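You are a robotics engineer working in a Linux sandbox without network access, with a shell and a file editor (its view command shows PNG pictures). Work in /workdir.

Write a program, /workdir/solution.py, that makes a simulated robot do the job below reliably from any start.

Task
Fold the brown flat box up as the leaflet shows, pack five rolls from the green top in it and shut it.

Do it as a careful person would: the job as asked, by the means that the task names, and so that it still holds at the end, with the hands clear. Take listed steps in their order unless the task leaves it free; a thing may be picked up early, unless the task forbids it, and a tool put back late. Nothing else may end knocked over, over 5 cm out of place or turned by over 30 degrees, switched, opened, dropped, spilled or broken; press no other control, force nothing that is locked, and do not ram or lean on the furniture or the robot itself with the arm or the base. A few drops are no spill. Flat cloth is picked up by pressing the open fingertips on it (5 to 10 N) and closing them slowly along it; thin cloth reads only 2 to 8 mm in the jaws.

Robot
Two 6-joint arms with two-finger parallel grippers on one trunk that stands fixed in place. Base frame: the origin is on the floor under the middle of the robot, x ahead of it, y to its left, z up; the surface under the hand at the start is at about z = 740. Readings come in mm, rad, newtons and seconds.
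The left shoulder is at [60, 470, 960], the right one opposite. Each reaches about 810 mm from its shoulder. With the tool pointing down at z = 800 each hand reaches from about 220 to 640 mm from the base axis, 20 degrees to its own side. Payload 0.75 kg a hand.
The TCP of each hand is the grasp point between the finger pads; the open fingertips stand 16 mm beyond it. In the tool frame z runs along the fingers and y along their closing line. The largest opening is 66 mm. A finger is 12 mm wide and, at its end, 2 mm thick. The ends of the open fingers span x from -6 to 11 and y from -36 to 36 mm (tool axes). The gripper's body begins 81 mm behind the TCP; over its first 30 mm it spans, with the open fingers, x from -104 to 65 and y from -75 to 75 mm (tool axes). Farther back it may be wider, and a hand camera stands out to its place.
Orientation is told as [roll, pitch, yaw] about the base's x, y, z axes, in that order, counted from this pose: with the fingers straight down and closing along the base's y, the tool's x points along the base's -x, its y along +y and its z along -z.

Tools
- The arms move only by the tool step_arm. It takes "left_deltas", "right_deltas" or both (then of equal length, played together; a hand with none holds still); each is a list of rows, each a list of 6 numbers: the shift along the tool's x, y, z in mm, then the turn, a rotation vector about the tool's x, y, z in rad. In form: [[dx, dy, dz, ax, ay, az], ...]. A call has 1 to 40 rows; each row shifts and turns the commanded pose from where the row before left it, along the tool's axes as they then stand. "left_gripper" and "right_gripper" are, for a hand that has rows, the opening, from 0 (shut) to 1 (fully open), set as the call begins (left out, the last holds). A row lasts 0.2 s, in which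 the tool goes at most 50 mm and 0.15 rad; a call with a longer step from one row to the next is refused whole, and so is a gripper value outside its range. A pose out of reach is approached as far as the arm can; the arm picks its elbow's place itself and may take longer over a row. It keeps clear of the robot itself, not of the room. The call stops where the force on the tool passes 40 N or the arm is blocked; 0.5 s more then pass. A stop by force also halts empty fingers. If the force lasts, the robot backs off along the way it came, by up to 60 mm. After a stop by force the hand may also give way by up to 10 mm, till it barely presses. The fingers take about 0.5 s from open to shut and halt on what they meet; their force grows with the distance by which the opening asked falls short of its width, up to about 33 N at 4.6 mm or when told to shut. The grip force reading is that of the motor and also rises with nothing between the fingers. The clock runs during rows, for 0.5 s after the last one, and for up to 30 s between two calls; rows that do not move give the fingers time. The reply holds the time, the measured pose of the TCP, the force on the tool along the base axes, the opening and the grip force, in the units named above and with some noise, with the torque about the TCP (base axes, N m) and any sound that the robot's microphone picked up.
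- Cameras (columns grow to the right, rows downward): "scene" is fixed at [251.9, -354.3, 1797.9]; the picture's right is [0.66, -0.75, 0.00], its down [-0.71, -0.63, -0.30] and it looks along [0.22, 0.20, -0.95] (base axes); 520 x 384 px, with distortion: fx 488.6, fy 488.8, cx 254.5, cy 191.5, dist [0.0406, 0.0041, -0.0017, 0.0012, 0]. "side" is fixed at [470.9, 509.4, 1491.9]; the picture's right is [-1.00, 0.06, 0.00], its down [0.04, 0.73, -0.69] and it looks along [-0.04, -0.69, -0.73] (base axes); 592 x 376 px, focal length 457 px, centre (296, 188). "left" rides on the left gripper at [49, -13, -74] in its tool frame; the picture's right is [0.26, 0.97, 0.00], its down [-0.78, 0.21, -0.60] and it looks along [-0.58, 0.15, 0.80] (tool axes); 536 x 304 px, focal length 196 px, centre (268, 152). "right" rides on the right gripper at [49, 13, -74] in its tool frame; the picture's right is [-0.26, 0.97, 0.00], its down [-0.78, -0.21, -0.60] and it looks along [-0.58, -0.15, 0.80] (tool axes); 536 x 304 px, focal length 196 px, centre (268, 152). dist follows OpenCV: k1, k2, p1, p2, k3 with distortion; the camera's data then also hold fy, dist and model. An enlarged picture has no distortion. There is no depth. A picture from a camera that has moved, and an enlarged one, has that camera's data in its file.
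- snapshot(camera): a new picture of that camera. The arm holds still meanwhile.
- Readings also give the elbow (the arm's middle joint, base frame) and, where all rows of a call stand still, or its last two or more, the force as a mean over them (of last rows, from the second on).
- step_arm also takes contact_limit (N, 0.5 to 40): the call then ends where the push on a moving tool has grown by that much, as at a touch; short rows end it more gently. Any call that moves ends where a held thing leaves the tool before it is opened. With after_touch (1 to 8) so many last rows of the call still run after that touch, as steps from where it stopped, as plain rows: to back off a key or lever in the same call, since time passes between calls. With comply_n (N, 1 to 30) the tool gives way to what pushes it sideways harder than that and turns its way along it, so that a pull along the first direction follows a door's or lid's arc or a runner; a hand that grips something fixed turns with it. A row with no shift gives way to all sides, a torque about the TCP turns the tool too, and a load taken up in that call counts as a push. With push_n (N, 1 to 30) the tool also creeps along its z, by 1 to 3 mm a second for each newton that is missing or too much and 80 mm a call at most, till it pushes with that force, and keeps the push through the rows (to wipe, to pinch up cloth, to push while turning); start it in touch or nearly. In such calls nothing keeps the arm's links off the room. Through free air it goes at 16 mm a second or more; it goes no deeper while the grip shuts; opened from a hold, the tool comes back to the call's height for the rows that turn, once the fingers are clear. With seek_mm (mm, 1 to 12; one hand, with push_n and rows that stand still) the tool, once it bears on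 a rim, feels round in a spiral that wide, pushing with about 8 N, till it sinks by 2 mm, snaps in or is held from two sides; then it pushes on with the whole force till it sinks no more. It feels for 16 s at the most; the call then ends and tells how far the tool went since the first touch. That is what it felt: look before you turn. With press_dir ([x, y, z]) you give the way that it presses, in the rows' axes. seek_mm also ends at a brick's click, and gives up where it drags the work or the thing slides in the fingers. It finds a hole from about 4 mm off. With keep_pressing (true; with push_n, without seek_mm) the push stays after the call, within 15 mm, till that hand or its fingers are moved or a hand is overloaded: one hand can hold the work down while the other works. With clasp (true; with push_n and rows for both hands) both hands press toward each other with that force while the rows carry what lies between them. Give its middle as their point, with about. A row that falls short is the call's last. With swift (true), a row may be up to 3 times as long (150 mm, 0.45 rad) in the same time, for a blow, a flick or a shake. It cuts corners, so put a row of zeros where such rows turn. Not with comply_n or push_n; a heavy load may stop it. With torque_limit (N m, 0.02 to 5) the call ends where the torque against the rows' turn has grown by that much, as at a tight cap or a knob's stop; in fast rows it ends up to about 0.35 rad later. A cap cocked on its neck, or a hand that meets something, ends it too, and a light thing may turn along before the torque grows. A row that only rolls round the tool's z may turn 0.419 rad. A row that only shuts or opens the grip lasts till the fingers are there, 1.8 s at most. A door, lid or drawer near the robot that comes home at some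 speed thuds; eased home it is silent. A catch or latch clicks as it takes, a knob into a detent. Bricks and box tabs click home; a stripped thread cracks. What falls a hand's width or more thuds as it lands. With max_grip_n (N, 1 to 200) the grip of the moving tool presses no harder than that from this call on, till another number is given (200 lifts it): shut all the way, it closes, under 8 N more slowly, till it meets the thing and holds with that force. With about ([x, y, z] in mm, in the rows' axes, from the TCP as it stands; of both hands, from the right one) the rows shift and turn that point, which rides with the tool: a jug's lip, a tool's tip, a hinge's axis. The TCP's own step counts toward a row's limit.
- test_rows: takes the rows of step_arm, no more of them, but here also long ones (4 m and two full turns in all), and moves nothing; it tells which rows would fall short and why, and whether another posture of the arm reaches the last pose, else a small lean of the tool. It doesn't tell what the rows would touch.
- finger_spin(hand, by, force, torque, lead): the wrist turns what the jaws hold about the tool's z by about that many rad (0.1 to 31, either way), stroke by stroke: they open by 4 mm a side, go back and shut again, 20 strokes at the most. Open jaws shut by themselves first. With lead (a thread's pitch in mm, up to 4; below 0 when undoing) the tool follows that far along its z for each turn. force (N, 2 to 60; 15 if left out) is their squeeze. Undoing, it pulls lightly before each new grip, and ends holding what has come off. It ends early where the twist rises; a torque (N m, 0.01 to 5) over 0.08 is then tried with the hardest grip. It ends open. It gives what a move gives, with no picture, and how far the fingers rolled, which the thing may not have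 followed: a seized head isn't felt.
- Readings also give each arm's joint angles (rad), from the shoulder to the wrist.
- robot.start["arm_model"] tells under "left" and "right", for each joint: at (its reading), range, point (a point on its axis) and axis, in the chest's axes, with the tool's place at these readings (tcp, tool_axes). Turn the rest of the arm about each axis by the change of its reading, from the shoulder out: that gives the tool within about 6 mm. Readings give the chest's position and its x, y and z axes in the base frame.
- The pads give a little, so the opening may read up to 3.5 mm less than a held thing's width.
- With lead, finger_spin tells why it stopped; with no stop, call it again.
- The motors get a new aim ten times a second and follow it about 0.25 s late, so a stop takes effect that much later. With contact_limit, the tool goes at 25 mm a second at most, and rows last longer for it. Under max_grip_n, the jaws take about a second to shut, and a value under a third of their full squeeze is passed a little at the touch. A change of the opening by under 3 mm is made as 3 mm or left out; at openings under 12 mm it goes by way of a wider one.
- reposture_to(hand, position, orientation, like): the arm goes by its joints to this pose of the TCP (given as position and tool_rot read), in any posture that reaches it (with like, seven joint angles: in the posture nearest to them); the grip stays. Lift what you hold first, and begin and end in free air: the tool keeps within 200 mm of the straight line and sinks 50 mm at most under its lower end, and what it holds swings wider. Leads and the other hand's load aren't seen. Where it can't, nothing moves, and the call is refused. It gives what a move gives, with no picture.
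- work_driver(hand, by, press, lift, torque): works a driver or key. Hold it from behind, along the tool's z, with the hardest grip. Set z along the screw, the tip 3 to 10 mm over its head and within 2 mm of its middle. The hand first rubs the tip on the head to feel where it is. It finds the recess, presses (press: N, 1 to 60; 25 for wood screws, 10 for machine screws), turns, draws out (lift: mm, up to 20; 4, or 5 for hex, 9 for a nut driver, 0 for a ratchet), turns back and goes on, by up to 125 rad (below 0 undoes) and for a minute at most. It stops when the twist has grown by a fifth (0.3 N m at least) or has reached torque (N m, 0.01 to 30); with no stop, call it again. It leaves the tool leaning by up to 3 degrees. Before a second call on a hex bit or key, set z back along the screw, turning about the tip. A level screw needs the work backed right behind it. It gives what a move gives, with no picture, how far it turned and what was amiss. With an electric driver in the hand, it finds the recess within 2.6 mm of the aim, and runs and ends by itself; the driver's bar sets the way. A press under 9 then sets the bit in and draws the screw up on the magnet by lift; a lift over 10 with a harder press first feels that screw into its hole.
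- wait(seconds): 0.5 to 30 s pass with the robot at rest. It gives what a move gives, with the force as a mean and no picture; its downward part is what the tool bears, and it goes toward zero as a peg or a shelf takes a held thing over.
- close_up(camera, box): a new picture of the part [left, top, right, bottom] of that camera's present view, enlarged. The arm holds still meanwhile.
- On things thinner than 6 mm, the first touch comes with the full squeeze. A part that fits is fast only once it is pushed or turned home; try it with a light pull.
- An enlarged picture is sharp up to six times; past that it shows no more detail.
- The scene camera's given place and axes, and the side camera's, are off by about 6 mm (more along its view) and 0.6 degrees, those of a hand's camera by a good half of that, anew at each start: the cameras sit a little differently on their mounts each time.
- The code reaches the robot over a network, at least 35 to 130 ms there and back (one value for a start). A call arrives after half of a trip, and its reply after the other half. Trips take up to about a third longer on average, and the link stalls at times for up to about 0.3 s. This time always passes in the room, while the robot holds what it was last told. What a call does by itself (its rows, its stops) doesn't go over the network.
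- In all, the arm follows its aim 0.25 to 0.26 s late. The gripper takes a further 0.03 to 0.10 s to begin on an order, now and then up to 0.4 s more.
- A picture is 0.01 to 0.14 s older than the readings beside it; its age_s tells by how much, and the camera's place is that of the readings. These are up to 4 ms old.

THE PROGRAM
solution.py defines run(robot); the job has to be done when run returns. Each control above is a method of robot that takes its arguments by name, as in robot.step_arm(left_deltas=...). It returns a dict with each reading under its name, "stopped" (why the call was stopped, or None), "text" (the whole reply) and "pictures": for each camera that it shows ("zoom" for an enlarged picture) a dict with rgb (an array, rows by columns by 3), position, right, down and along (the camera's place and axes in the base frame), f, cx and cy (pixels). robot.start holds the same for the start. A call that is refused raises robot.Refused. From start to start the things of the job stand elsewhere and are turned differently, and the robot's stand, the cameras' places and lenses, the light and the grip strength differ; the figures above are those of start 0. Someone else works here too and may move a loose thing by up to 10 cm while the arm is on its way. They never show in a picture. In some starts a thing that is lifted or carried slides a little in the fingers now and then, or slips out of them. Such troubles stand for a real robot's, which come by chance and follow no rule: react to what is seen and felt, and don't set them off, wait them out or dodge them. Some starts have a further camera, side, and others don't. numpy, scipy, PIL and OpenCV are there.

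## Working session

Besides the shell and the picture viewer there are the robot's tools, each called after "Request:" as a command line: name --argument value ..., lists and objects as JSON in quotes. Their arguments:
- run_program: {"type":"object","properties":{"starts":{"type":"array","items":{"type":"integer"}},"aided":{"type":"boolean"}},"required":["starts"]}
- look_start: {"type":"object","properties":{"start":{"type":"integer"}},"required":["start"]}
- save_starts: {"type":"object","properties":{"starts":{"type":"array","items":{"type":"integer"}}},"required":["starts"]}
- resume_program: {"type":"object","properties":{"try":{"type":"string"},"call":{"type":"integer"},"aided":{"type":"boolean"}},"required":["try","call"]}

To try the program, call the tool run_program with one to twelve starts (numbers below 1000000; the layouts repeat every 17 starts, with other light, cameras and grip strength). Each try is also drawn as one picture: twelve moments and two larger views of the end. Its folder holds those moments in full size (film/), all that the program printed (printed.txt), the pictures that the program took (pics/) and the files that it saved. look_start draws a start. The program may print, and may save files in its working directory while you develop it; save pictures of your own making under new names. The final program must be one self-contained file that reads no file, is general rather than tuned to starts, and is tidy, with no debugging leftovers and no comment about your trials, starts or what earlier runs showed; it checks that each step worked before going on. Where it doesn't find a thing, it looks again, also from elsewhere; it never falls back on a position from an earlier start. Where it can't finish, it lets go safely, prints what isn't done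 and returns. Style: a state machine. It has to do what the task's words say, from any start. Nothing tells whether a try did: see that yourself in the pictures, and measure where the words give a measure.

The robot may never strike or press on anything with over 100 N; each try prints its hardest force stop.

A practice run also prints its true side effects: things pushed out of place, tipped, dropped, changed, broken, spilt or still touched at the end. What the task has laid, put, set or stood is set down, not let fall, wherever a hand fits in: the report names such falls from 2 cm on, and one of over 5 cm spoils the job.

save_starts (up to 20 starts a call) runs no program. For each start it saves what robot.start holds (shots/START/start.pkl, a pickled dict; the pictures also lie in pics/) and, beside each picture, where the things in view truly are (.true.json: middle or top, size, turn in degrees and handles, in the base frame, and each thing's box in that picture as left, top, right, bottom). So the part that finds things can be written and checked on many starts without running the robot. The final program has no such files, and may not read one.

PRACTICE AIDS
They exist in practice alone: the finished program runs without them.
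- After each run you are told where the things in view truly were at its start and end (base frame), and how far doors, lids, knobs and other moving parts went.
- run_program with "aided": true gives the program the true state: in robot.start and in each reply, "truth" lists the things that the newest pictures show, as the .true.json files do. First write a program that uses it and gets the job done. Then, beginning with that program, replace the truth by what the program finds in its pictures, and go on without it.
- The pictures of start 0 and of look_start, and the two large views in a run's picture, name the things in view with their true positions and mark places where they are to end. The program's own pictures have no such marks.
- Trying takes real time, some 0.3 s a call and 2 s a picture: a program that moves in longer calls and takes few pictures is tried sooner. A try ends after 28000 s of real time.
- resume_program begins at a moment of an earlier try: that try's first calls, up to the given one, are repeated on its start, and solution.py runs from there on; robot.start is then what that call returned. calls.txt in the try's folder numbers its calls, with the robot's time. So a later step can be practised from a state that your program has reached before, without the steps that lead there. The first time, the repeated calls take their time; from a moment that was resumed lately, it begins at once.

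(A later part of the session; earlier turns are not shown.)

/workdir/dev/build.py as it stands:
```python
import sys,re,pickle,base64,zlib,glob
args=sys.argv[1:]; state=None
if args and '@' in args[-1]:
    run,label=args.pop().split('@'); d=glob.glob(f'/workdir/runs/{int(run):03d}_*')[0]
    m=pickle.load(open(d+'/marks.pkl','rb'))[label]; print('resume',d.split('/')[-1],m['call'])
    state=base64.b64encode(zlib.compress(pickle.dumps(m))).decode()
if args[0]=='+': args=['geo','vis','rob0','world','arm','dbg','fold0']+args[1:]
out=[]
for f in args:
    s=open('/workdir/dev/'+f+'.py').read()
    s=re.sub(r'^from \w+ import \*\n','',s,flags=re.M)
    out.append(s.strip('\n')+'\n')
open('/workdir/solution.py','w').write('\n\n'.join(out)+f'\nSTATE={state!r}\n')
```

```bash
cd /workdir; cat src/5_moves.py src/dev.py build.py
```

```text
# ----------------------------------------------------------------------------------------------------------- moves

PRESSED = -0.5
MOST_ROLL = 47
PAD_SLOPE = 5.0
BACK_SLOPE = 24.7
FLAP_ALONG = {"near side": 0, "far side": -45, "near wing": -227, "far wing": -245, "tuck": 0, "rim": 0}


def up(mm):
    return shift(0, 0, mm)


def span(length, pin, fold, roll):
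    """With the inner fingertip `pin` before the crease: the opening at which the outer finger meets the flap, and
    how far up its pad the flap's edge is."""
    over = length * sin(fold - roll) - pin * sin(roll) - HALF * cos(roll)
    if fold - roll > 90 - PAD_SLOPE:
        return (pin * sin(fold) + HALF + HALF * cos(fold)) / sin(fold - roll), over
    reach = (length * cos(fold) + pin) * cos(roll) + (length * sin(fold) - HALF) * sin(roll)
    return reach + HALF * sin(fold - roll) - sin(PAD_SLOPE) * over, over


def rest_after(fold):
    """Where a crease springs back to from a fold."""
    return max(0.59 * (fold - 15), 0.0)


class FlapPass:
    """One pass of one hand over a flap: the inner finger pins the card, the outer one rolls the flap up and over."""

    def __init__(self, across, name):
        self.across, self.hand, self.name = across, across.hand, name
        self.length = FLAP_LENGTH[name]
        self.start = max(self.hand.world.fold(name), 0.0)
        extent = span(self.length, 0, self.start, 0)[0]
        self.pin = min(61 - extent, 12 if self.start < 8 else 0.8 * self.length)
        self.width = min(extent + self.pin + 5, OPEN)
        self.roll = np.interp(self.start, (6, 10, 30), (-2.4, -1.5, 1))

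    def over(self, height=None):
        if height is None:
            height = max(self.length * sin(self.start) + 14, 30)
        return self.across.inner(vec(-self.pin, 0, height), self.roll, self.width)

    def lean(self):
        """The lean along the crease that keeps the wrist from lying straight as the hand rolls."""
        def bend(lean):
            poses = (self.across.inner(vec(-20, 0, 30), roll, 2, lean) for roll in range(25, 53, 7))
            return min(0.4, *(0 if (q := joints_for(self.hand.name, pose)) is None else q[4] for pose in poses))
        return max((0, 10, -10), key=lambda lean: bend(lean) - abs(lean) * 1e-3)

    def land(self):
        hand, share = self.hand, np.interp(self.start, (6, 10, 30), (0.25, 0.45, 0.5))
        hand.move([self.over()], settle=1)
        hand.move([self.over(5)], step=15, settle=2, tolerance=0.8)
        hand.send(hand.plan([self.over(0)], 4, 0.1)
                  + hand.plan([self.over(PRESSED)], 0.3, 0.1, 14, -self.across.side * self.width * share))

    def fold(self, last):
        """Folds the flap toward `last` as far as this hold allows; gives how far that is."""
        hand, across, length, start = self.hand, self.across, self.length, self.start
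        side, lean = across.side, self.lean()
        outward = unit((across.frame[:3, 3] - SHOULDER[hand.name])[:2]) @ across.frame[:2, 0]
        press = np.interp(outward, (-0.7, 0, 0.7), (12, 15, 19))
        tip, pin, pull, first = self.pin, self.pin, 0.0, []
        if start < 38:
            hand.set_width(self.width - 14, rows=1, grip=8)
            tip, pin, pull = -across.inner_tip()[0], hand.width + 0.5 - span(length, 0, start, 0)[0], 3.0
            first = hand.plan([across.inner(vec(-tip - pull, 0, PRESSED), self.roll, hand.width)], 2, 0.025,
                              press, -side * hand.width / 4)
        over = span(length, pin, start, 0)[1]
        most = next((roll for roll in range(MOST_ROLL, 20, -3)
                     if spare_reach(hand.name, across.inner(vec(-tip - 6, 0, 0), roll, 15, lean)) > 12), 20)
        rolls = np.linspace(0, most, 48)
        folds = [a + min(math.degrees(math.asin(min((over + pin * sin(a) + HALF * cos(a)) / length, 1))), 80)
                 for a in rolls]
        end = last if folds[-1] - most > 43 else min(folds[-1], last)
        pad = most + PAD_SLOPE
        while span(length, pin, end, most)[0] < 3 or (
                end > 140 and (length * cos(end) + pin) * cos(pad) + (length * sin(end) - HALF) * sin(pad) < 0):
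            end -= 1

        def at(fold):
            roll = np.interp(fold, folds, rolls)
            width = span(length, pin, fold, roll)[0]
            point = vec(-tip - pull * (1 + min((fold - start) / 40, 1)), 0, PRESSED)
            return across.inner(point, roll, width, lean * np.clip((roll - 12) / 20, 0, 1)), width

        stops = np.linspace(start, end, math.ceil((end - start) / 22) + 1)
        for a, b in zip(stops, stops[1:]):
            width, press = at(b)[1], max(press - max(hand.force - 30, 0) - 1.5 * (a > 60), 6)
            path = hand.plan([at(fold)[0] for fold in np.linspace(a, b, 4)[1:]], 4, 0.035 if a < 25 else 0.06,
                             press, -side * width / 2)
            try:
                hand.send(first + path, max(width - (6 if b < 100 else 1.5), 0), 9 if b < 70 else 13)
            except Setback:
                end = (a + b) / 2
                break
            first = []
        tip, pull = -across.inner_tip()[0], 0.0
        hand.push([at(end)[0]], press=4, at=-side * hand.width / 2)
        back = max(rest_after(end), start) - 6
        for fold in np.linspace(end, back, math.ceil((end - back) / 24) + 1)[1:]:
            pose, width = at(fold)
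            hand.push([pose], width + 1, FULL_GRIP, step=8, twist=0.1, press=3, at=-side * width / 2)
        hand.send(hand.plan([up(3) @ pose], 2, 0.1) + hand.plan([up(length + 14) @ pose], 25, 0.1))
        return end


class EarPass:
    """One pass of one hand over an ear: the inner finger pins the base, the outer one draws the ear up to it."""

    def __init__(self, hand, name):
        self.hand, self.name, self.start = hand, name, hand.world.fold(name)
        self.signs = vec(1 if "far" in name else -1, 1 if "front" in name else -1, 1)
        self.last, radius = (119, 31) if self.start < 36 else (141, 43)
        self.pin = self.signs * (106.5, 78.2, HALF) + radius * self.way(self.last)
        self.first = max(filter(self.straddles, range(-120, 90)), default=-50)
        turns = {}
        for self.side in (1, -1):
            turns[self.side] = max(hand.wrist_turn(self.pose(way, 30)) for way in (self.first, self.last - 90))
        self.side = min(turns, key=turns.get)

    def way(self, angle):
        return self.signs * (-sin(angle), cos(angle), 0)

    def ear(self, fold):
        return panel_frames({**self.hand.world.folds(), self.name: fold})[self.name]

    def straddles(self, way):
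        """Whether the outer finger comes down beside the ear when the open jaws point this way."""
        tip = self.pin + 64 * self.way(way) + 49 * EZ
        _, along, inward = apply(inverse(self.ear(self.start)), tip) * self.signs
        return inward < -11 and 5 < along - 78.2 < 45

    def pose(self, way, width, height=PRESSED, roll=5):
        x = self.way(way)
        base = self.hand.world.box() @ frame(np.column_stack([x, np.cross(EZ, x), EZ]), self.pin)
        return jaws(base, self.side, height * EZ, roll, width)

    def over(self, height):
        return self.pose(self.first, 64, height, 3)

    def at(self, fold):
        """The way the jaws point and their opening when the outer finger has the ear at this fold."""
        way = min((fold + self.last) / 2 - 90, self.first + fold - self.start)
        face = level_grid((109.7, 78.2), (157.8, 138), 2, -HALF).reshape(-1, 3) * self.signs
        into = inverse(self.pose(way, 0)) @ self.hand.world.box() @ self.ear(fold)
        x, y, z = apply(into, face[on_panel(self.name, face)]).T
        back = TIP[2] - z
        on_pad = (back > 0) & (x > -2.1 - 0.35 * back) & (x < 7.2 + 0.22 * back)
        return way, float(np.clip((self.side * y - sin(PAD_SLOPE) * back)[on_pad].max(initial=0), 2, 64))

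    def fold(self):
        hand, rest = self.hand, rest_after(self.last - 5)
        hand.move([self.over(60)], settle=1)
        hand.send(hand.plan([self.over(4)], 15, 0.1) + hand.plan([self.over(0)], 3, 0.1)
                  + hand.plan([self.over(PRESSED)], 0.3, 0.1, 11, -self.side * 32))
        press = 13
        for fold in [*np.linspace(self.start, self.last, 5)[1:], self.last, *np.linspace(self.last, rest - 4, 4)[1:]]:
            way, width = self.at(fold)
            press = max(press - max(hand.force - 22, 0) / 2, 5)
            hand.push([self.pose(way, width)], width, 20, step=4, press=press, at=-self.side * width / 2)
        hand.send(hand.plan([self.pose(way, width, 3)], 2, 0.1) + hand.plan([self.pose(way, width, 75)], 20, 0.1))
        return rest


SHUT_FINGERS = np.array([(x * (4.65 + (0.22 if x > 0 else 0.35) * t), y * (3.1 + 0.46 * t), -t)
                         for x in (-1, 1) for y in (-1, 1) for t in range(0, 61, 3)])


def ear_pose(hand, name, fold, height, spin, gap=0.0):
    """Shut fingers against the outer face of an ear that stands at this fold, leaning away from the other hand."""
    s, e = (1 if "far" in name else -1), (1 if "front" in name else -1)

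    def way(angle):
        return vec(-s * sin(angle), e * cos(angle), 0)

    point, normal = vec(s * 106.5, e * 78.2, height) + 45 * way(fold), way(fold - 90)
    box = hand.world.box()
    lean = turn_deg(EY, -s * np.interp(fold, (70, 140), (0, 16)))
    pose = box @ about(point, lean) @ pointing(point, -90 * e, 24, spin)
    pose = within_reach(hand.name, pose, 19)
    if pose is None:
        raise Setback(f"the {name} is out of reach")
    fingers = SHUT_FINGERS @ (inverse(box) @ pose)[:3, :3].T
    clear = (-fingers[fingers[:, 2] + height < WALL] @ normal).max(initial=8.0)
    return frame(pos=box[:3, :3] @ normal * (clear + HALF + gap)) @ pose


def lip_point(front, lip, r, off=0.0):
    """A point on the outer face of the rim and inner wall, r from the rim's crease (the front crease's frame)."""
    return (WALL * xz(front) + RIM * xz(front + min(0.75 * lip, 90)) + (r - RIM) * xz(front + lip)
            + (HALF + off) * xz(front + lip - 90))


def front_folds(front, lip):
    rim = min(0.75 * lip, 82)
    return {"front": front, "rim": rim, "inner": lip - rim}


def side_pose(box, name, r, fold, out=0.0, lift=0.0):
    """The right hand astride a side wall, r from its crease, leaning to the back."""
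    s = 1 if "far" in name else -1
    tip = vec(s * (106.5 + r * cos(fold) + out), -25, r * sin(fold) + lift)
    return box @ about(tip, turn_deg(EY, s * (90 - fold))) @ pointing(tip, 90, 25, 180)


def paddle(across, back, lid, at=134.0, width=OPEN):
    """The back of the inner finger under the lid, `at` from its crease."""
    roll = -45
    end = WALL * xz(back) + LID * xz(back + lid) + HALF * xz(back + lid - 90)
    tip = end - (LID - at) * xz(max(back + lid, 90 + BACK_SLOPE + roll))
    return across.inner(tip + 3.1 * xz(roll) * np.clip((160 - back - lid) / 50, 0, 1), roll, width)


def poke(across, y, z, roll=-50):
    """Shut fingertips that come from before the front wall, at a point of the box's middle plane."""
    return across.inner(vec(y - 81.6, 0, z - HALF) + 3.1 * xz(roll), roll, 0)


def tuck_face(rise, fold, r, off=0.0):
    """y and z of a point on the tuck flap's outer face, with the lid risen by an angle from shut."""
    way = rise - fold
    return (vec(-81.6 + LID * cos(rise), 54.2 + LID * sin(rise)) + r * vec(cos(way), sin(way))
            + (HALF + off) * vec(-sin(way), cos(way)))


def roll_hold(hand, point, tilt, others, floor=TABLE_Z, fits=None):
    """The pose in which a hand, so much tilted, has a roll with its fingers clear of the other rolls, or None."""
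    if np.linalg.norm(point - SHOULDER[hand][:2]) > 600 + HAND * sin(tilt):
        return None
    outward = bearing(point - SHOULDER[hand][:2])
    for toward in outward + np.array(sorted(range(-85, 91, 5), key=abs)):
        pose = pointing(vec(*point, floor + 13), toward, tilt) @ shift(0, 0, 6)
        fingers = apply(pose, [(TIP[0], side * 39, 8) for side in (1, -1)])[:, :2]
        if (all(np.linalg.norm(fingers - other, axis=1).min() > ROLL_RADIUS + 15 for other in others)
                and (fits is None or fits(pose)) and all(is_handy(hand, up(z) @ pose) for z in (0, 65))):
            return pose
    return None


def clear_of_walls(box, pose):
    """Whether the open fingers stay off the walls of the box as the tool comes straight down to a pose."""
    fingers = apply(inverse(box) @ pose, [finger_section(side, 62, back) for side in (1, -1) for back in (0, 25, 48)])
    return (np.abs(fingers[..., 0]) < 106).all() and (np.abs(fingers[..., 1] + 2.5) < 75).all()
# ================= DEV HOOKS =================
import sys,pickle,base64,zlib,time,traceback,copy
np.set_printoptions(linewidth=200,suppress=True,precision=1)
SHORT={'right side':'near side','left side':'far side','right front ear':'near front ear','left front ear':'far front ear','right back ear':'near back ear','left back ear':'far back ear','front wall':'front','wall top':'rim','inner wall':'inner','back wall':'back','lid':'lid','lid flap':'tuck','right lid wing':'near wing','left lid wing':'far wing'}
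def truth(reply):
    out={}
    for t in reply.get('truth',None) or []:
        n=t['name']
        if n=='brown flat box': out['box']=(*t['centre'],(t['yaw']+360)%360-180,t['tilt'])
        elif 'now' in t and n.startswith('brown'): out[SHORT.get(n[15:],n[15:])]=t['now']
        elif n=='roll': out.setdefault('rolls',[]).append((*t['centre'],t.get('tilt',0)))
    return out
def brief(n): return ''.join(w[0] for w in n.split()).upper() if ' ' in n else n
LOGF=open('log.txt','w'); LOOKF=open('looks.pkl','wb'); MARKS={}; G={}
def log(*a): print(*a,file=LOGF); LOGF.flush()
def where():
    f=sys._getframe(2); names=[]
    while f and len(names)<2:
        n=f.f_code.co_name
        if n not in ('send','push','move','settle','set_width','travel','g','dev_send','look','observe','look_from','dev_see','wrapped','<lambda>','scene_view'): names.append(f'{n}:{f.f_lineno}')
        f=f.f_back
    return names[0]
def tline(tr):
    b=tr.get('box')
    return ' '.join(f'{brief(k)}={v:.0f}' for k,v in sorted(tr.items()) if k not in('box','rolls') and abs(v)>0.6)+(f' box {b[0]:.0f} {b[1]:.0f} {b[3]:.0f}'+(f' UP {b[2]:.0f} {b[4]}' if b[2]>742 or b[4]>1 else '') if b else '')
class Counted:
    def __init__(self,robot,n=0): self._r=robot; self.n=n; self.start=robot.start; self.Refused=robot.Refused; self.last=robot.start; self.picture=None
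    def __getattr__(self,k):
        f=getattr(self._r,k)
        def g(**kw):
            self.n+=1
            r=self.last=f(**kw)
            if 'left_ft_force' in r:
                if r['stopped']: log('   stop; forces before',G.get('F'),'after',r['left_ft_force'],r['right_ft_force'])
                G['F']=r['left_ft_force'],r['right_ft_force']
            if k in('snapshot','close_up'): self.picture=list(r['pictures'].values())[0]
            if k=='step_arm':
                name='left' if 'left_deltas' in kw else 'right'; job=G['job']; hand=getattr(job,name)
                q=joints_for(name,pose_read(r,name),hand.aim); q=hand.q if q is None else q
                B=inverse(job.world.box()); T=B@job.world.tool(name,q); w=r[name+'_width']
                tip=apply(T,TIP); miss=tip-apply(B@hand.goal,TIP); F=B[:3,:3]@np.array(r[name+'_ft_force'])
                f0=lambda v:','.join(f'{x:.0f}' for x in v)
                extra=' '.join(f'[{kk[:60]}: {str(v)[:75]}]' for kk,v in r.items() if (kk not in self.start and kk!='truth' and 'joints allow' not in kk and 'mean force' not in kk and 'stops so far' not in kk and 'stopped in' not in kk) or (kk=='stopped' and v))
                log(f"{self.n} {r['t']:.0f}s {where()} {name[0].upper()}{len(kw[name+'_deltas'])} tip {f0(tip)} miss {f0(miss)} w{w:.0f} g{r[name+'_grasp_force']:.0f} F{f0(F)} |",tline(truth(r)),extra)
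            return r
        return g
_see=World.see
def dev_see(self,view,options=(),reach=12):
    R=G['robot']; tr=truth(R.last); before=dict(x=self.x.copy(),cov=self.cov.copy()); t0=time.time()
    ok=_see(self,view,options,reach); f=self.folds(); b=tr.get('box')
    p={k:(cv2.imencode('.png',np.ascontiguousarray(v[:,:,::-1]))[1] if k=='rgb' else v) for k,v in R.picture.items()}
    pickle.dump(dict(n=R.n,where=where(),name=view.name,picture=p,hidden=np.packbits(view.hidden),joints=view.joints,mount=getattr(view,'mount',None),options=list(options),reach=reach,truth=tr,ok=ok,after=self.x.copy(),**before),LOOKF); LOOKF.flush()
    errs=' '.join(f'{brief(k)}={f[k]:.0f}/{tr[k]:.0f}' for k in HINGES if k in tr and (abs(f[k]-tr[k])>3 or (options and k in options[0]))) if tr else ' '.join(f'{brief(k)}={v:.0f}' for k,v in f.items() if abs(v)>0.6)
    log(f"{R.n} SEE {view.name} {where()} {'ok' if ok else 'FAIL'} clash {outline_clash(view,self.box_in(view),panel_frames(f)):.2f} {time.time()-t0:.1f}s box",
        f'{self.x[0]:.0f} {self.x[1]:.0f} {math.degrees(self.x[2]):.1f}', 'err',vec(self.x[0]-b[0],self.x[1]-b[1],math.degrees(self.x[2])-b[3]) if b else '',errs)
    if OPTS.get('truth') and tr:
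        bad={k:tr[k] for k in HINGES if k in tr and abs(f[k]-tr[k])>5}
        if bad or not ok:
            self.x,self.cov=before['x'],before['cov']
            self.expect({k:tr[k] for k in HINGES if k in tr and (abs(tr[k]-self.fold(k))>2 or k in bad)},1.0)
            if b and not ok and view.name!='scene':
                for i,(v,s) in enumerate(((b[0],3),(b[1],3),(math.radians(b[3]),0.02))): self.reset(i,v,s)
            ok2=_see(self,view,(),reach); log('    truth used',list(bad),ok2); ok=ok2 or bool(b)
    return ok
World.see=dev_see
def snapshot_job(job):
    d={k:v for k,v in job.__dict__.items() if k not in('robot','world','left','right','scene','pinning')}
    hands={h.name:{k:v for k,v in h.__dict__.items() if k not in('robot','world','other')} for h in (job.left,job.right)}
    scene={k:v for k,v in job.scene.__dict__.items() if not(isinstance(v,np.ndarray) and v.size>100)}
    return copy.deepcopy(dict(job=d,hands=hands,world=job.world.__dict__,scene=scene,pinning=job.pinning.name if job.pinning else None))
def restore_job(m,robot):
    job=Job.__new__(Job); job.__dict__.update(m['job']); job.robot=robot; job.world=World(); job.world.__dict__.update(m['world'])
    for n,d in m['hands'].items():
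        h=Hand.__new__(Hand); h.__dict__.update(d); h.robot,h.world=robot,job.world; h.__dict__.setdefault("taken_at",None); setattr(job,n,h)
    job.left.other,job.right.other=job.right,job.left
    job.scene=View.__new__(View); job.scene.__dict__.update(m['scene']); job.pinning=getattr(job,m['pinning']) if m['pinning'] else None
    return job
def fingerprint(r):
    if 'right_position' in r: return np.array([*r['left_position'],*r['right_position'],r['t']])
    p=list(r['pictures'].values())[0]; return np.array([*p['position'],p['f'],p['cx'],p['cy'],p['rgb'].mean()])
def mark(label,state=None):
    key=f"{label}.{G['robot'].n}"; MARKS[key]=dict(snapshot_job(G['job']),call=G['robot'].n,state=state or label,print=fingerprint(G['robot'].last))
    pickle.dump(MARKS,open('marks.pkl','wb')); log('=== MARK',key,f"real {time.time()-G['t0']:.0f}")
class Enough(Exception): pass
def wrap_state(name):
    f=getattr(Job,name)
    def wrapped(self):
        mark(name)
        if name==OPTS.get('stop'): raise Enough()
        try: return f(self)
        except (Setback,G['robot'].Refused) as e:
            log('!!! SETBACK',name,e,' <- '.join(f'{x.name}:{x.lineno}' for x in traceback.extract_tb(e.__traceback__)[:0:-1]))
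            G['setbacks']=G.get('setbacks',0)+1
            if G['setbacks']>int(OPTS.get('setbacks',99)): raise Enough()
            raise
    setattr(Job,name,wrapped)
def shot(name,centre=(0,0,30),half=190):
    job=G['job']; job.scene_view(apply(job.world.box(),[np.array(centre)+half*vec(np.cos(a),np.sin(a),0) for a in np.arange(0,6.28,0.5)]))
    cv2.imwrite(name+'.png',G['robot'].picture['rgb'][:,:,::-1]); log('SHOT',name,tline(truth(G['robot'].last)),np.round(truth(G['robot'].last).get('rolls',[])).tolist())
real_run=run
def run(robot):
    G['t0']=time.time()
    for n in STEPS: wrap_state(n)
    if STATE and robot.start.get("t",1)>0:
        m=min(pickle.loads(zlib.decompress(base64.b64decode(STATE))),key=lambda m:np.abs(m.get('print',0)-fingerprint(robot.start)).sum()); R=G['robot']=Counted(robot,m['call']); job=restore_job(m,R); state=OPTS.get('state',m['state'])
    else:
        R=G['robot']=Counted(robot); job=Job(R); state='survey'
    G['job']=job
    try:
        if 'experiment' in globals(): experiment(job)
        else: real_run(R,job,state)
    except Enough: pass
    except Exception: log(traceback.format_exc()[-700:]); print(traceback.format_exc()[-300:])
    shot('end'); log('END real',round(time.time()-G['t0']),'offsets',*(np.degrees(job.world.x[s]) for s in JOINT_OFFSET.values()))
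    print('calls',R.n,'setbacks',G.get('setbacks',0)); print(' '*2600)
#!/usr/bin/env python3
"""build.py final | dev [RUN@label] [K=V ...]"""
import sys,glob,pickle,base64,zlib,os
args=sys.argv[1:]
parts=[open(f).read().strip('\n') for f in sorted(glob.glob('/workdir/src/[0-9]_*.py'))]
src='\n\n\n'.join(parts)+'\n'
open('/workdir/tmp/sol.py','w').write(src)
if not args: sys.exit()
if args[0]=='dev':
    state=None; opts={}; ms=[]
    for a in args[1:]:
        if '=' in a: k,v=a.split('=',1); opts[k]=v
        elif '@' in a:
            run,label=a.split('@'); run,_,st=run.partition('/'); d=glob.glob(f'/workdir/runs/{int(run):03d}_'+(f'start{st}' if st else '*'))[0]
            marks=pickle.load(open(d+'/marks.pkl','rb'))
            key=[k for k in marks if k==label] or [k for k in marks if k.startswith(label)]
            m=marks[key[0]]; print('resume',d.split('/')[-1],key[0],m['call'])
            ms.append(m); state=base64.b64encode(zlib.compress(pickle.dumps(ms))).decode()
    src+=f'\n\nSTATE={state!r}\nOPTS={opts!r}\n'+open('/workdir/src/dev.py').read()
    if 'extra' in opts: src+='\n\n'+open('/workdir/src/'+opts['extra']+'.py').read()
open('/workdir/solution.py','w').write(src)
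```

```bash
cd /workdir; sed -n 1,340p src/6_job.py
```

```text
# ------------------------------------------------------------------------------------------------------------- job

PARKED = {"left": frame(DOWN, (300, 430, 1000)), "right": frame(DOWN, (300, -600, 1000))}
SIDES_PLACE = on_table(420, -255)
FOLDING_PLACE = on_table(414, -110)
ROLL_AREA = (220, -260), (700, 340)
ROLL_SEATS = ((48, -43), (-48, -43), (48, 37), (-48, 37), (0, -3))
EARS = {end: [f"{side} {end} ear" for side in ("near", "far")] for end in ("back", "front")}
EAR_IN = 54
LOCKED = {**front_folds(90, 180), "near side": 89, "far side": 89, "near front ear": 90, "far front ear": 90}


def options_for(name, low=0, high=100):
    return [{name: fold} for fold in range(low, high + 1, 3)]


class Job:
    """The state machine. Each state does one step, checks it and gives the next state."""

    def __init__(self, robot):
        self.robot, self.world = robot, World()
        self.left, self.right = (Hand(name, robot, self.world) for name in ("left", "right"))
        self.left.other, self.right.other = self.right, self.left
        self.scene = View("scene", robot.start["pictures"]["scene"])
        self.rolls, self.green, self.packed = [], None, []
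        self.pinning = None
        self.clicks = 0

    # ---- looking

    def park(self, *hands):
        for hand in hands or (self.left, self.right):
            if apart(hand.goal, PARKED[hand.name])[0] > 20:
                hand.travel(PARKED[hand.name], OPEN, above=230)

    def scene_view(self, points=None):
        """A picture from the scene camera, enlarged to the part that holds the points if there are any."""
        if points is None:
            picture = self.robot.snapshot(camera="scene")["pictures"]["scene"]
        else:
            self.scene.pose = self.world.camera(self.scene)
            at = self.scene.project(points)
            part = np.clip([*at.min(0), *at.max(0)], 0, [*self.scene.size] * 2)
            picture = self.robot.close_up(camera="scene", box=[int(v) for v in part])["pictures"]["zoom"]
        view = View("scene", picture)
        view.pose = self.world.camera(view)
        return view

    def locate(self, yaws):
        """Finds the box anywhere in the scene camera's picture."""
        self.park()
        view = self.scene_view()
        near = self.world.x[:2] if self.world.x[:2].any() else vec(450, -200)
        place, quality = find_box(view, self.world.folds(), near, yaws)
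        if quality < 0.3:
            raise Setback("the box is not in the picture")
        for index, (value, sigma) in enumerate(zip(place, (20, 20, 0.06))):
            self.world.reset(index, value, sigma)
        self.world.see(view)

    def observe(self, hand, options=(), slack=4.0):
        """Looks at the box with a hand's camera; it may have slid by about `slack` since the last look."""
        self.world.loosen(slack, slack / 4)
        view = hand.look()
        if not (self.world.see(view, options) or self.world.see(view, options, reach=40)):
            raise Setback("the box does not look as expected")
        return view

    def look_from(self, hand, pose, options=(), slack=4.0, above=110):
        pose = within_reach(hand.name, pose)
        if pose is None:
            raise Setback("the box is out of reach")
        hand.travel(pose, OPEN, above)
        return self.observe(hand, options, slack)

    def calibrate(self, hand, centre, views):
        """Looks at the box in several postures, which tells how far off the arm's joints read."""
        for offset, toward, tilt, spin in views:
            tip = apply(self.world.box(), centre) + offset
            back = unit((SHOULDER[hand.name] - tip) * (1, 1, 0))
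            while spare_reach(hand.name, pointing(tip, toward, tilt, spin)) < 20:
                tip = tip + 10 * back
            self.look_from(hand, pointing(tip, toward, tilt, spin), slack=0.3)

    def list_rolls(self):
        """Finds the rolls on the green top and maps where the top is free."""
        self.park()
        grid = level_grid(*ROLL_AREA, 5, TABLE_Z)
        views = self.scene_view(grid[::10, ::10].reshape(-1, 3)), self.left.look()
        self.rolls, green = [], np.zeros(grid.shape[:2], bool)
        for view in views:
            if len(self.rolls) + len(self.packed) < ROLLS:
                self.rolls += [roll for roll in find_rolls(view, *ROLL_AREA) if not self.in_box(roll)
                               and all(np.linalg.norm(roll - other) > 45 for other in self.rolls)]
            card, seen = view.from_above(view.card, grid)
            green |= (card < -0.3) & seen
        for roll in self.rolls:
            green |= np.linalg.norm(grid[..., :2] - roll, axis=2) < ROLL_RADIUS + 14
        green = cv2.morphologyEx(green.astype(np.uint8), cv2.MORPH_CLOSE, np.ones((3, 3), np.uint8))
        margin = 5 * cv2.distanceTransform(green, cv2.DIST_L2, 5)
        self.green = [grid[margin > least][:, :2] for least in (ROLL_RADIUS + 10, ROLL_RADIUS - 2)]

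    def rolls_in_box(self):
        view = self.look_from(self.left, self.world.box() @ pointing(vec(-40, 85, 125), -70, 5))
        middle = self.world.x[:2]
        return [roll for roll in find_rolls(view, middle - 110, middle + 110, TABLE_Z + CARD, 1.0)
                if self.in_box(roll)]

    def in_box(self, point):
        return (np.abs(apply(inverse(self.world.box()), vec(*point, 0))[:2]) < (106, 81)).all()

    # ---- holding and shifting the box

    def pin(self, hand):
        """Holds the base down with a hand's open fingertips, leaning away from the other hand."""
        if self.pinning is hand:
            return
        self.unpin()
        y, toward = (-30, 90) if hand is self.right else (45, -70)

        def pose(height):
            return self.world.box() @ pointing(vec(0, y, height + 2.3), toward, 30, 180)

        hand.travel(pose(85), 50)
        self.observe(hand)
        hand.move([pose(10)], step=25, settle=1)
        self.pinning = hand
        hand.send(hand.plan([pose(2)], 4, 0.1) + hand.plan([pose(1)], 0.3, 0.1, 22))

    def unpin(self):
        hand, self.pinning = self.pinning, None
        if hand:
            start = hand.goal
            hand.send(hand.plan([up(5) @ start], 2, 0.1) + hand.plan([up(95) @ start], 30, 0.1))

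    def drag_blank(self):
        """Shifts the flat blank, with the fingertips pressed on it, until its near side lies handy."""
        hand = self.right

        def pose(height, by=0.0):
            return shift(by, 0, 0) @ self.world.box() @ pointing(vec(0, -40, height))

        for _ in range(3):
            nearest = apply(self.world.box(), np.vstack(list(CORNERS.values())))[:, 0].min()
            by = max(266 - apply(self.world.box(), vec(-160, 0, 0))[0], min(200 - nearest, 0))
            if -30 < by < 10:
                return
            self.look_from(hand, pose(70))
            hand.move([pose(10)], step=20)
            hand.send(hand.plan([pose(2)], 4, 0.1) + hand.plan([pose(1)], 0.5, 0.1, 10)
                      + hand.plan([pose(1, by)], 12, 0.05, 10) + hand.plan([pose(5, by)], 2, 0.1)
                      + hand.plan([pose(70, by)], 30, 0.1))
            self.locate(self.world.x[2] + np.radians(np.arange(-20, 21, 4)))

    def bring(self, goal, mm=14, degrees=4):
        """Slides the box by its near side wall until it stands at the goal."""
        hand = self.right
        for _ in range(3):
            distance, angle = apart(self.world.box(), goal)
            if distance < mm and angle < degrees:
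                return
            self.unpin()
            self.park(self.left)
            across, fold = Across(hand, "near side"), max(self.world.fold("near side"), 84)

            def pose(width, lift=0.0):
                return up(lift) @ across.middle(36 * xz(fold) - HALF * EZ, fold - 90, width)

            hand.travel(pose(40, 45), 40)
            self.observe(hand)
            hand.move([pose(40)], step=15, settle=1)
            hand.push([pose(2)], 0)
            start = self.world.box()
            path = [between(start, goal, k) @ inverse(start) @ pose(2, 1.5) for k in np.linspace(0, 1, 6)]
            hand.push(path + [up(-1.5) @ path[-1]], step=20, twist=0.06)
            self.world.moved_to(goal)
            hand.set_width(40, rows=1)
            hand.move([pose(40, 70)])
            self.observe(hand, slack=8)
        raise Setback("the box does not come to its place")

    def hold_front(self, along, lean):
        """Takes the locked front wall in the left hand's jaws."""
        hand = self.left
        across = Across(hand, "front", along, lean)
        hand.travel(across.middle(vec(-3.5, 0, 75), 0, 36), 36)
        self.observe(hand)
        hand.move([across.middle(vec(-3.5, 0, 14), 0, 36)], step=15, settle=1)
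        hand.set_width(0)
        if not 5 < hand.width < 14:
            raise Setback("the front wall is not in the jaws")

    def let_front_go(self):
        self.left.set_width(34)
        self.left.move([up(65) @ self.left.goal])

    # ---- folding

    def fold_flap(self, name, enough, last):
        """Folds a flap over with the right hand, pass by pass, until it stays up by itself."""
        hand, reached = self.right, 0.0
        for _ in range(8):
            across = Across(hand, name, FLAP_ALONG[name])
            self.look_from(hand, across.inner(vec(-45, 0, 110), 0, OPEN) @ shift(80, 0, 0), options_for(name), 10)
            if self.world.fold(name) >= enough - (6 if reached > last - 5 else 0):
                return
            work = FlapPass(across, name)
            hand.move([work.over(70), work.over()], work.width)
            self.observe(hand, slack=0.5)
            work = FlapPass(across, name)
            work.land()
            reached = work.fold(last)
            self.world.expect({name: max(rest_after(reached), work.start)}, 10)
            self.world.expect({ear: self.world.fold(ear) for ear in carried_by([name]) - {name}}, 1.5)
        raise Setback(f"the {name} does not stay up")

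    def fold_ear(self, name):
        """Draws an ear in with the right hand, pass by pass, until it stays in by itself."""
        hand, side = self.right, PANELS[name][0]
        for _ in range(5):
            work = EarPass(hand, name)
            self.look_from(hand, work.over(95), options_for(name, -3, 99), 6)
            if self.world.fold(name) > EAR_IN:
                return
            work = EarPass(hand, name)
            hand.move([work.over(66)], 64)
            self.observe(hand, slack=0.5)
            self.world.expect({name: EarPass(hand, name).fold()}, 8)
            self.world.expect({side: self.world.fold(side) - 2}, 3)
        raise Setback(f"the {name} does not stay in")

    def sweep_ear(self, hand, name, last):
        """Turns an ear in with the shut fingers while the other hand holds the box."""
        first = max(self.world.fold(name) - 12, -5)
        height = 30
        spin = min((90, -90), key=lambda s: hand.wrist_turn(ear_pose(hand, name, 90, height, s)))

        def pose(fold, gap=0.0):
            return ear_pose(hand, name, fold, height, spin, gap)

        hand.travel(up(50) @ pose(first, 8), 0)
        self.observe(hand, slack=1)
        hand.move([pose(first, 8)], step=15, settle=1)
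        hand.push([pose(fold) for fold in np.linspace(first, last, 12)], step=8)
        hand.push([pose(last + 6)], step=8)
        rest = rest_after(last)
        hand.push([pose(fold) for fold in np.linspace(last, rest - 12, 6)] + [up(50) @ pose(rest - 12)], step=15)
        self.world.expect({name: max(rest, first)}, 6)

    def look_at_front(self, above=110):
        """Gives the folds of the front wall and of its lip, the rim with the inner wall."""
        across = Across(self.left, "front")
        options = [front_folds(front, lip) for front in range(0, 93, 6) for lip in range(0, 121, 8)]
        self.look_from(self.left, across.outer(vec(75, 0, 120), -5) @ shift(45, 0, 0),
                       options + [front_folds(90, 180)], above=above)
        return max(self.world.fold("front"), 0), max(self.world.fold("rim") + self.world.fold("inner"), 0)

    def lift_front(self, front, lip):
        """Goes under the raised lip and carries the front wall upright."""
        hand = self.left
        across = Across(hand, "front")

        def outer(point):
            return across.outer(point, -35)

        depth = min((lip_point(front, lip, 57.5)[2] - 2) / sin(50), 32)
        path = [lip_point(front + b, l, 57.5) - depth * xz(max(front + b + l, 50)) for b, l in ((0, lip), (0, 35), (5, 50))]
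        hand.travel(outer(path[0] + vec(45, 0, 25)), OPEN)
        hand.move([outer(path[0] + vec(20, 0, 1)), outer(path[0] + vec(4, 0, 0))], step=10, settle=1)
        rise = ((10, 45, 20), (20, 42, 14), (35, 38, 14), (50, 36, 14), (65, 36, 14), (80, 36, 14), (94, 36, 14))
        path += [lip_point(*stage) for stage in rise if stage[0] > front + 5]
        hand.push([outer(point) for point in path], step=5)
        back = lip_point(70, 30, 14), lip_point(50, 25, 14), lip_point(45, 22, 14, 25), lip_point(45, 22, 70, 45)
        hand.push([outer(point) for point in back], step=10)
        self.world.expect(front_folds(40, 24), 10)
        self.world.expect({name: self.world.fold(name) - 5 for name in ("near side", "far side")}, 6)

    def hold_side(self, name, press=0):
        """Takes a side wall in the right hand's jaws and holds it a little past upright."""
        hand, box = self.right, self.world.box()
        hand.move([up(max(TABLE_Z + 90 - hand.goal[2, 3], 0)) @ hand.goal, side_pose(box, name, 30, 90, 9, 45)],
                  48, FULL_GRIP, step=25)
        hand.move([side_pose(box, name, 30, 90, 9)], step=15, settle=1)
        hand.push([side_pose(box, name, 30, 90, 4)] + [side_pose(box, name, 30, 94)] * 2, 0)
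        if press:
            hand.push([side_pose(box, name, 29.5, 94)], step=0.2, press=press)

    def let_side_go(self, name):
        hand, box = self.right, self.world.box()
        hand.push([side_pose(box, name, 30, 92)])
        hand.set_width(30, rows=1)
        hand.move([side_pose(box, name, 30, 90, 0, 50)])

    def roll_lip_over(self, lip):
        """Pushes the front wall up against the ears, sets the sides upright and squeezes the lip down inside."""
        hand = self.left
        across = Across(hand, "front", -35, -10)

        def pose(point, roll, width):
            return across.inner(point + 3 * xz(roll), roll, width)

        def fold_to(stages, width):
            hand.push([pose(lip_point(b, l, 33), roll, width) for b, l, roll in stages], width,
                      step=4, settle=1, tolerance=2)

        hand.travel(pose(vec(140, 0, 45), -42, 4), 4, above=150)
        self.unpin()
        self.hold_side("near side", press=7)
        hand.move([pose(vec(122, 0, 22), -42, 4)], step=15, settle=1)
        hand.push([pose(vec(90, 0, 24), -42, 4), pose(lip_point(30, lip, 33), -42, 4)], step=6)
        fold_to(((45, lip, -44), (65, max(lip, 25), -42), (85, max(lip, 30), -36)), 4)
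        fold_to(((92, max(lip, 40), -32), (92, max(lip, 60), -30)), 50)
        fold_to(((92, 82, -28),), 50)
        self.let_side_go("near side")
        self.hold_side("far side")
        self.let_side_go("far side")
        self.world.expect({**LOCKED, **front_folds(90, 82)}, 3)
        self.observe(self.right)
        for fold, roll, r, press in ((92, -25, 38, 4), (112, -20, 40, 6), (130, -12, 43, 7), (145, -5, 47, 7),
                                     (156, 0, 51, 7), (168, 2, 52, 5), (180, 2, 52, 4)):
            point = lip_point(90, fold, r) + 3 * xz(roll) * np.clip((150 - fold) / 40, 0, 1)
            width = (HALF - point[0]) / cos(roll)
            hand.push([across.inner(point, roll, width)], width if fold < 180 else 0, FULL_GRIP, step=4, twist=0.06,
                      press=press, at=-across.side * width / 2 * (fold < 150))
        self.world.expect(LOCKED, 2)

    def click_tabs(self):
        """Squeezes the two front walls together and rocks them until the tabs have clicked into the base."""
        hand = self.left
        across = Across(hand, "front", -40, -22)

        def pose(width, height, roll):
            return across.middle(vec(-3.5, 0, height), roll, width)

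        if hand.heard.count("click") < 2:
            hand.set_width(36, grip=FULL_GRIP)
            hand.move([pose(36, 22, -6)], step=15, settle=1)
            hand.set_width(0, rows=3)
            for roll in (0, 5, 10, 15, 18):
                hand.push([pose(10, 22, roll)], twist=0.03, press=6)
```

```bash
cd /workdir; sed -n 340,700p src/6_job.py
```

```text
                hand.push([pose(10, 22, roll)], twist=0.03, press=6)
                if hand.heard.count("click") >= 2:
                    break
        hand.push([pose(10, 22, 0)], press=2)
        hand.set_width(40)
        hand.move([pose(40, 80, 0)])

    # ---- rolls

    def hold_for(self, hand, point, tilt, others):
        """The pose in which a hand has a roll at a point of the top or of the box, or None."""
        if not self.in_box(point):
            return roll_hold(hand.name, point, tilt, others)
        return roll_hold(hand.name, point, tilt, others, TABLE_Z + CARD,
                         lambda pose: clear_of_walls(self.world.box(), pose))

    def plan_carry(self, hand, roll, spots, others):
        """The least tilted poses in which to take a roll and to put it on the first of the spots within reach."""
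        for tilt in range(0, 41, 4):
            take = self.hold_for(hand, roll, tilt, others)
            for spot in () if take is None else spots:
                put = self.hold_for(hand, spot, tilt, others)
                if put is not None:
                    return take, put, spot
        raise Setback("a roll cannot be carried to its place")

    def carry(self, hand, roll, spots, others, lift):
        """Takes a roll, lifts it by so much and sets it down on one of the spots; gives that spot."""
        for _ in range(4):
            aimed, take = roll, self.plan_carry(hand, roll, spots, others)[0]
            hand.travel(up(55 if self.in_box(roll) else 45) @ take, OPEN, above=100)
            seen = [found for found in find_rolls(hand.look(), aimed - 110, aimed + 110, take[2, 3] - 23, 1.0)
                    if all(np.linalg.norm(found - other) > 25 for other in others)]
            if not seen:
                raise Setback("a roll is not where it was")
            roll = min(seen, key=lambda found: np.linalg.norm(found - aimed))
            if np.linalg.norm(roll - aimed) < 20:
                break
        take, put, spot = self.plan_carry(hand, roll, spots, others)
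        hand.move([up(22) @ take], settle=1, tolerance=2)
        hand.move([take], step=15, settle=1)
        hand.set_width(0)
        if not 48 < hand.width < 57:
            raise Setback("the roll is not in the jaws")
        hand.taken_at = take
        hand.travel(up(lift) @ put, above=lift + 23, settle=1, tolerance=2)
        self.set_down(hand, put)
        return spot

    @staticmethod
    def set_down(hand, pose):
        hand.move([up(1) @ pose], step=15, settle=1)
        hand.taken_at, held = None, hand.width > 46
        hand.set_width(60, rows=1)
        hand.move([up(70) @ pose])
        if not held:
            raise Setback("the roll has slipped from the jaws")

    def shift_roll(self, hand, index, allowed, cost):
        """Carries a roll low over the top to the best of the allowed spots that is free."""
        others = self.rolls[:index] + self.rolls[index + 1:]
        spots = [spot for area in self.green for spot in sorted(filter(allowed, area), key=cost)
                 if all(np.linalg.norm(spot - other) > 63 for other in others)]
        self.rolls[index] = self.carry(hand, self.rolls[index], spots, others, 27)

    @staticmethod
    def is_aside(point, margin=0):
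        return (point - margin > (270, 165)).all() and np.linalg.norm(point - SHOULDER["left"][:2]) + margin < 650

    def put_rolls_aside(self):
        """Brings all rolls on the top to the left, off the place where the box is folded and near the left hand."""
        for index in sorted(range(len(self.rolls)), key=lambda i: -self.rolls[i][1]):
            if self.is_aside(self.rolls[index]):
                continue
            left, right = (np.linalg.norm(self.rolls[index] - SHOULDER[name][:2]) for name in ("left", "right"))
            if left > max(right, 680):
                self.park(self.left)
                self.shift_roll(self.right, index, lambda spot: spot[0] > 330,
                                lambda spot: np.linalg.norm(spot - (380, -10)))
                self.park(self.right)
            self.shift_roll(self.left, index, lambda spot: self.is_aside(spot, 12),
                            lambda spot: 5 * abs(spot[1] - 210) + spot[0])

    # ---- states

    def survey(self):
        self.locate(np.radians(np.arange(-180, 180, 4)))
        self.calibrate(self.right, vec(0, -70, 0), (((-60, -50, 115), 80, 0, 0), ((-20, 70, 95), 110, 20, -90),
                                                    ((-100, 40, 95), -140, 18, -130)))
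        self.park(self.right)
        self.calibrate(self.left, vec(0, 150, 0), (((-20, 90, 115), -80, 20, 0), ((-90, 70, 95), -60, 15, -45),
                                                   ((20, 70, 90), -70, 35, 50)))
        return "clear"

    def clear(self):
        for _ in range(3):
            self.list_rolls()
            if len(self.rolls) < ROLLS:
                raise Setback(f"only {len(self.rolls)} rolls are to be seen")
            if all(self.is_aside(roll) for roll in self.rolls):
                return "near_side"
            self.put_rolls_aside()
        raise Setback("the rolls do not stay aside")

    def near_side(self):
        self.park(self.left)
        if self.world.fold("near side") < 30:
            self.drag_blank()
        self.fold_flap("near side", 78, 148)
        return "far_side"

    def far_side(self):
        self.bring(SIDES_PLACE)
        self.fold_flap("far side", 78, 148)
        return "ears"

    def ears(self):
        for name in ("near front ear", "far front ear", "far back ear", "near back ear"):
            if self.world.fold(name) <= EAR_IN:
                self.bring(SIDES_PLACE, 35, 12)
                self.fold_ear(name)
        return "lip"

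    def lip(self):
        self.bring(SIDES_PLACE, 35, 12)
        self.fold_flap("rim", 20, 64)
        return "front_wall"

    def front_wall(self):
        self.bring(FOLDING_PLACE, 20, 6)
        self.pin(self.right)
        for _ in range(4):
            front, lip = self.look_at_front()
            if front > 26:
                return "lock"
            self.lift_front(front, max(lip, 15))
        raise Setback("the front wall does not stay up")

    def lock(self):
        lip = self.world.fold("rim") + self.world.fold("inner")
        self.left.heard = ""
        if lip < 150:
            self.roll_lip_over(lip)
        self.click_tabs()
        self.clicks += self.left.heard.count("click")
        front, lip = self.look_at_front()
        if front < 84 or lip < 150 or self.clicks < 2:
            raise Setback("the front wall has not locked")
        self.world.expect(LOCKED, 1)
        return "lid_flaps"

    def lid_flaps(self):
        self.park(self.left)
        for name, enough, last in (("near wing", 85, 165), ("far wing", 85, 165), ("tuck", 55, 125)):
            if self.world.fold(name) < enough:
                self.bring(on_table(418, -110), 60 if name != "near wing" or self.world.x[0] > 408 else 8, 10)
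                self.fold_flap(name, enough, last)
        return "open_lid"

    def open_lid(self):
        self.bring(FOLDING_PLACE, 30, 10)
        self.right.travel(self.world.box() @ pointing(vec(0, -220, 110), 90, 20), OPEN)
        self.hold_front(-40, -22)
        for name in EARS["back"]:
            self.sweep_ear(self.right, name, 168)
        self.right.travel(self.world.box() @ pointing(vec(0, -220, 110), 90, 20), OPEN)
        start, held = self.world.box(), self.left.goal
        goal = on_table(395, min(60, *(roll[1] - 148 for roll in self.rolls)))
        self.left.push([up(1) @ between(start, goal, k) @ inverse(start) @ held for k in (0.3, 0.6, 1)],
                       step=15, settle=1)
        self.world.moved_to(goal)
        self.let_front_go()
        self.crease_back()
        return "pack"

    def crease_back(self):
        """Tips the empty box forward, goes under the lid and raises it once, so that it stays off the top."""
        left, right = self.left, self.right
        self.hold_front(0, 0)
        across, box, held = Across(right, "back"), self.world.box(), left.goal
        right.travel(across.inner(vec(250, 0, 40), -45, 20), 20)

        def tipped(angle):
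            return box @ about(vec(0, 83, 0), turn_deg(-EX, angle)) @ inverse(box) @ held

        left.push([tipped(angle) for angle in (5, 10, 17)], twist=0.06)
        right.push([paddle(across, back, lid, width=20) for back, lid in ((14, 0), (20, 2), (25, 4))], step=16)
        left.push([tipped(angle) for angle in (12, 6, 0)], twist=0.06, press=3)
        rise = (33, 7), (42, 9), (52, 11), (62, 12), (72, 12), (80, 12)
        right.push([paddle(across, back, lid, width=20) for back, lid in rise], step=14)
        right.push([paddle(across, back, lid, width=20) for back, lid in rise[-2::-1] + ((22, 3), (12, 0))]
                   + [across.inner(vec(260, 0, 45), -45, 20)], step=20)
        self.let_front_go()
        self.world.expect({"back": 24, "lid": 0}, 8)
        self.look_at_lid()

    def look_at_lid(self):
        options = [{"back": back, "lid": lid} for back in range(0, 91, 3) for lid in range(-8, 25, 4)]
        self.look_from(self.right, self.world.box() @ pointing(vec(-60, -360, 190), 75, 20), options, above=180)

    def pack(self):
        for _ in range(ROLLS + 3):
            inside = self.rolls_in_box()
            seats = {seat: apply(self.world.box(), vec(*seat, 0))[:2] for seat in ROLL_SEATS}
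            self.packed = [seat for seat in self.packed if any(np.linalg.norm(seats[seat] - roll) < 14 for roll in inside)]
            if len(self.packed) == ROLLS:
                return "shut"
            strays = [roll for roll in inside if all(np.linalg.norm(seats[seat] - roll) >= 14 for seat in self.packed)]
            if not (strays or self.rolls):
                self.list_rolls()
            if not (strays or self.rolls):
                raise Setback("a roll is missing")
            seat = next(seat for seat in ROLL_SEATS if seat not in self.packed)
            roll = strays[0] if strays else self.rolls.pop(0)
            others = [other for other in inside + self.rolls if other is not roll]
            self.carry(self.left, roll, [seats[seat]], others, 24 if strays else 62)
            self.packed.append(seat)
        raise Setback("the rolls do not stay in their places")

    def shut(self):
        left, right = self.left, self.right
        self.look_at_lid()
        front, back = Across(left, "front"), Across(right, "back")
        self.look_from(left, poke(front, 125, 80, -35))
        left.move([poke(front, 100, 42), poke(front, 83, 42)], 0, step=12, settle=1)
        low = self.world.fold("back") + 0.7 * self.world.fold("lid") - 9
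        right.travel(back.inner(vec(260, 0, 45), -45, 20), 20, above=150)
        right.move([paddle(back, low, 0, width=20)], step=16)
        rise = [stage for stage in ((25, 4), (33, 7), (42, 9), (52, 11), (62, 12), (72, 12), (82, 12), (90, 13))
                if stage[0] > low + 5]
        right.push([paddle(back, *stage, width=np.interp(stage[0], (25, 55), (20, OPEN))) for stage in rise], OPEN,
                   step=14)
        for stages in (((22, 122), (29, 100), (35, 76)), ((40, 58), (46, 53)), ((54, 47), (60, 49)), ((66, 48),)):
            right.push([paddle(back, 90, lid, at) for lid, at in stages], step=8, settle=1)
        tuck = self.world.fold("tuck")
        left.move([poke(front, 115, 50), poke(front, 115, 105), poke(front, *tuck_face(24, tuck, 32, 10))],
                  step=15, settle=1)
        for folds in ((tuck, 80, 95), (112,)):
            left.push([poke(front, *tuck_face(24, fold, 32)) for fold in folds], step=6, settle=1)
        for rise, fold, r in ((20, 110, 30), (16, 107, 28), (12, 103, 23)):
            right.push([paddle(back, 90, 90 - rise, 48)], step=2, settle=1, press=3, at=-back.side * OPEN / 2)
            left.push([poke(front, *tuck_face(rise, fold, r))], step=4)
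        left.move([poke(front, 100, 68), poke(front, 130, 100)], step=15)
        for lid, press in ((84, 5), (89, 8)):
            right.push([paddle(back, 90, lid, 48)], step=2, press=press, at=-back.side * OPEN / 2)
        off = paddle(back, 90, 86, 48)
        right.send(right.plan([off], 1, 0.1) + right.plan([off @ shift(0, 0, -70)], 20, 0.1))
        self.world.expect({"back": 89, "lid": 88, "tuck": 91, "near wing": 90, "far wing": 90,
                           "near back ear": 90, "far back ear": 90}, 2)
        return "check"

    def check(self):
        self.park(self.right)
        hand = self.left
        self.look_from(hand, self.world.box() @ pointing(vec(-30, 150, 110), -70, 10), options_for("lid", 30, 92))
        for x in (0,):
            def pose(height):
                return self.world.box() @ pointing(vec(x, 55, height), 0, 0, 90)
            hand.travel(pose(80), 50)
            hand.move([pose(66)], step=10, settle=1)
            hand.push([pose(56)], step=2, press=10)
            hand.send(hand.plan([pose(60)], 2, 0.1) + hand.plan([pose(110)], 25, 0.1))
        self.look_from(hand, self.world.box() @ pointing(vec(-30, 150, 110), -70, 10), options_for("lid", 30, 92))
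        self.park()
        return "done"

    def let_go(self):
        """Sets down what is carried, opens both hands and lifts them clear."""
        self.pinning = None
        for hand in (self.left, self.right):
            hand.drop_plans()
            back, hand.taken_at = hand.taken_at, None
            if back is not None and hand.width > 46:
                hand.travel(up(30) @ back, above=90)
                self.set_down(hand, back)
            elif hand.pose[2, 3] < TABLE_Z + 130:
                hand.set_width(min(max(hand.width + 12, 30), OPEN), grip=FULL_GRIP)
                hand.move([hand.pose @ shift(0, 0, -75)], step=15)

    def recover(self):
        self.let_go()
        self.locate(self.world.x[2] + np.radians(np.arange(-45, 46, 3)))


STEPS = {
    "survey": "finding the box",
    "clear": "putting the rolls aside",
    "near_side": "folding up the near side",
    "far_side": "folding up the far side",
    "ears": "turning in the ears",
    "lip": "creasing the front wall's lip",
    "front_wall": "folding up the front wall",
    "lock": "locking the front wall",
    "lid_flaps": "folding the lid's flaps",
    "open_lid": "creasing the back wall",
    "pack": "packing the rolls",
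    "shut": "shutting the lid",
    "check": "pressing the lid home",
}
TRIES = 4


def run(robot, job=None, state="survey"):
    job = job or Job(robot)
    setbacks, upset = dict.fromkeys(STEPS, 0), False
    while state != "done" and setbacks[state] < TRIES:
        try:
            if upset:
                job.recover()
            state, upset = getattr(job, state)(), False
        except (Setback, robot.Refused) as trouble:
            print(f"Setback in {STEPS[state]}: {trouble}")
            setbacks[state], upset = setbacks[state] + 1, True
    if state == "done":
        print("The box is folded, packed with five rolls and shut.")
    else:
        print("Not done:", ", ".join(list(STEPS.values())[list(STEPS).index(state):]))
```

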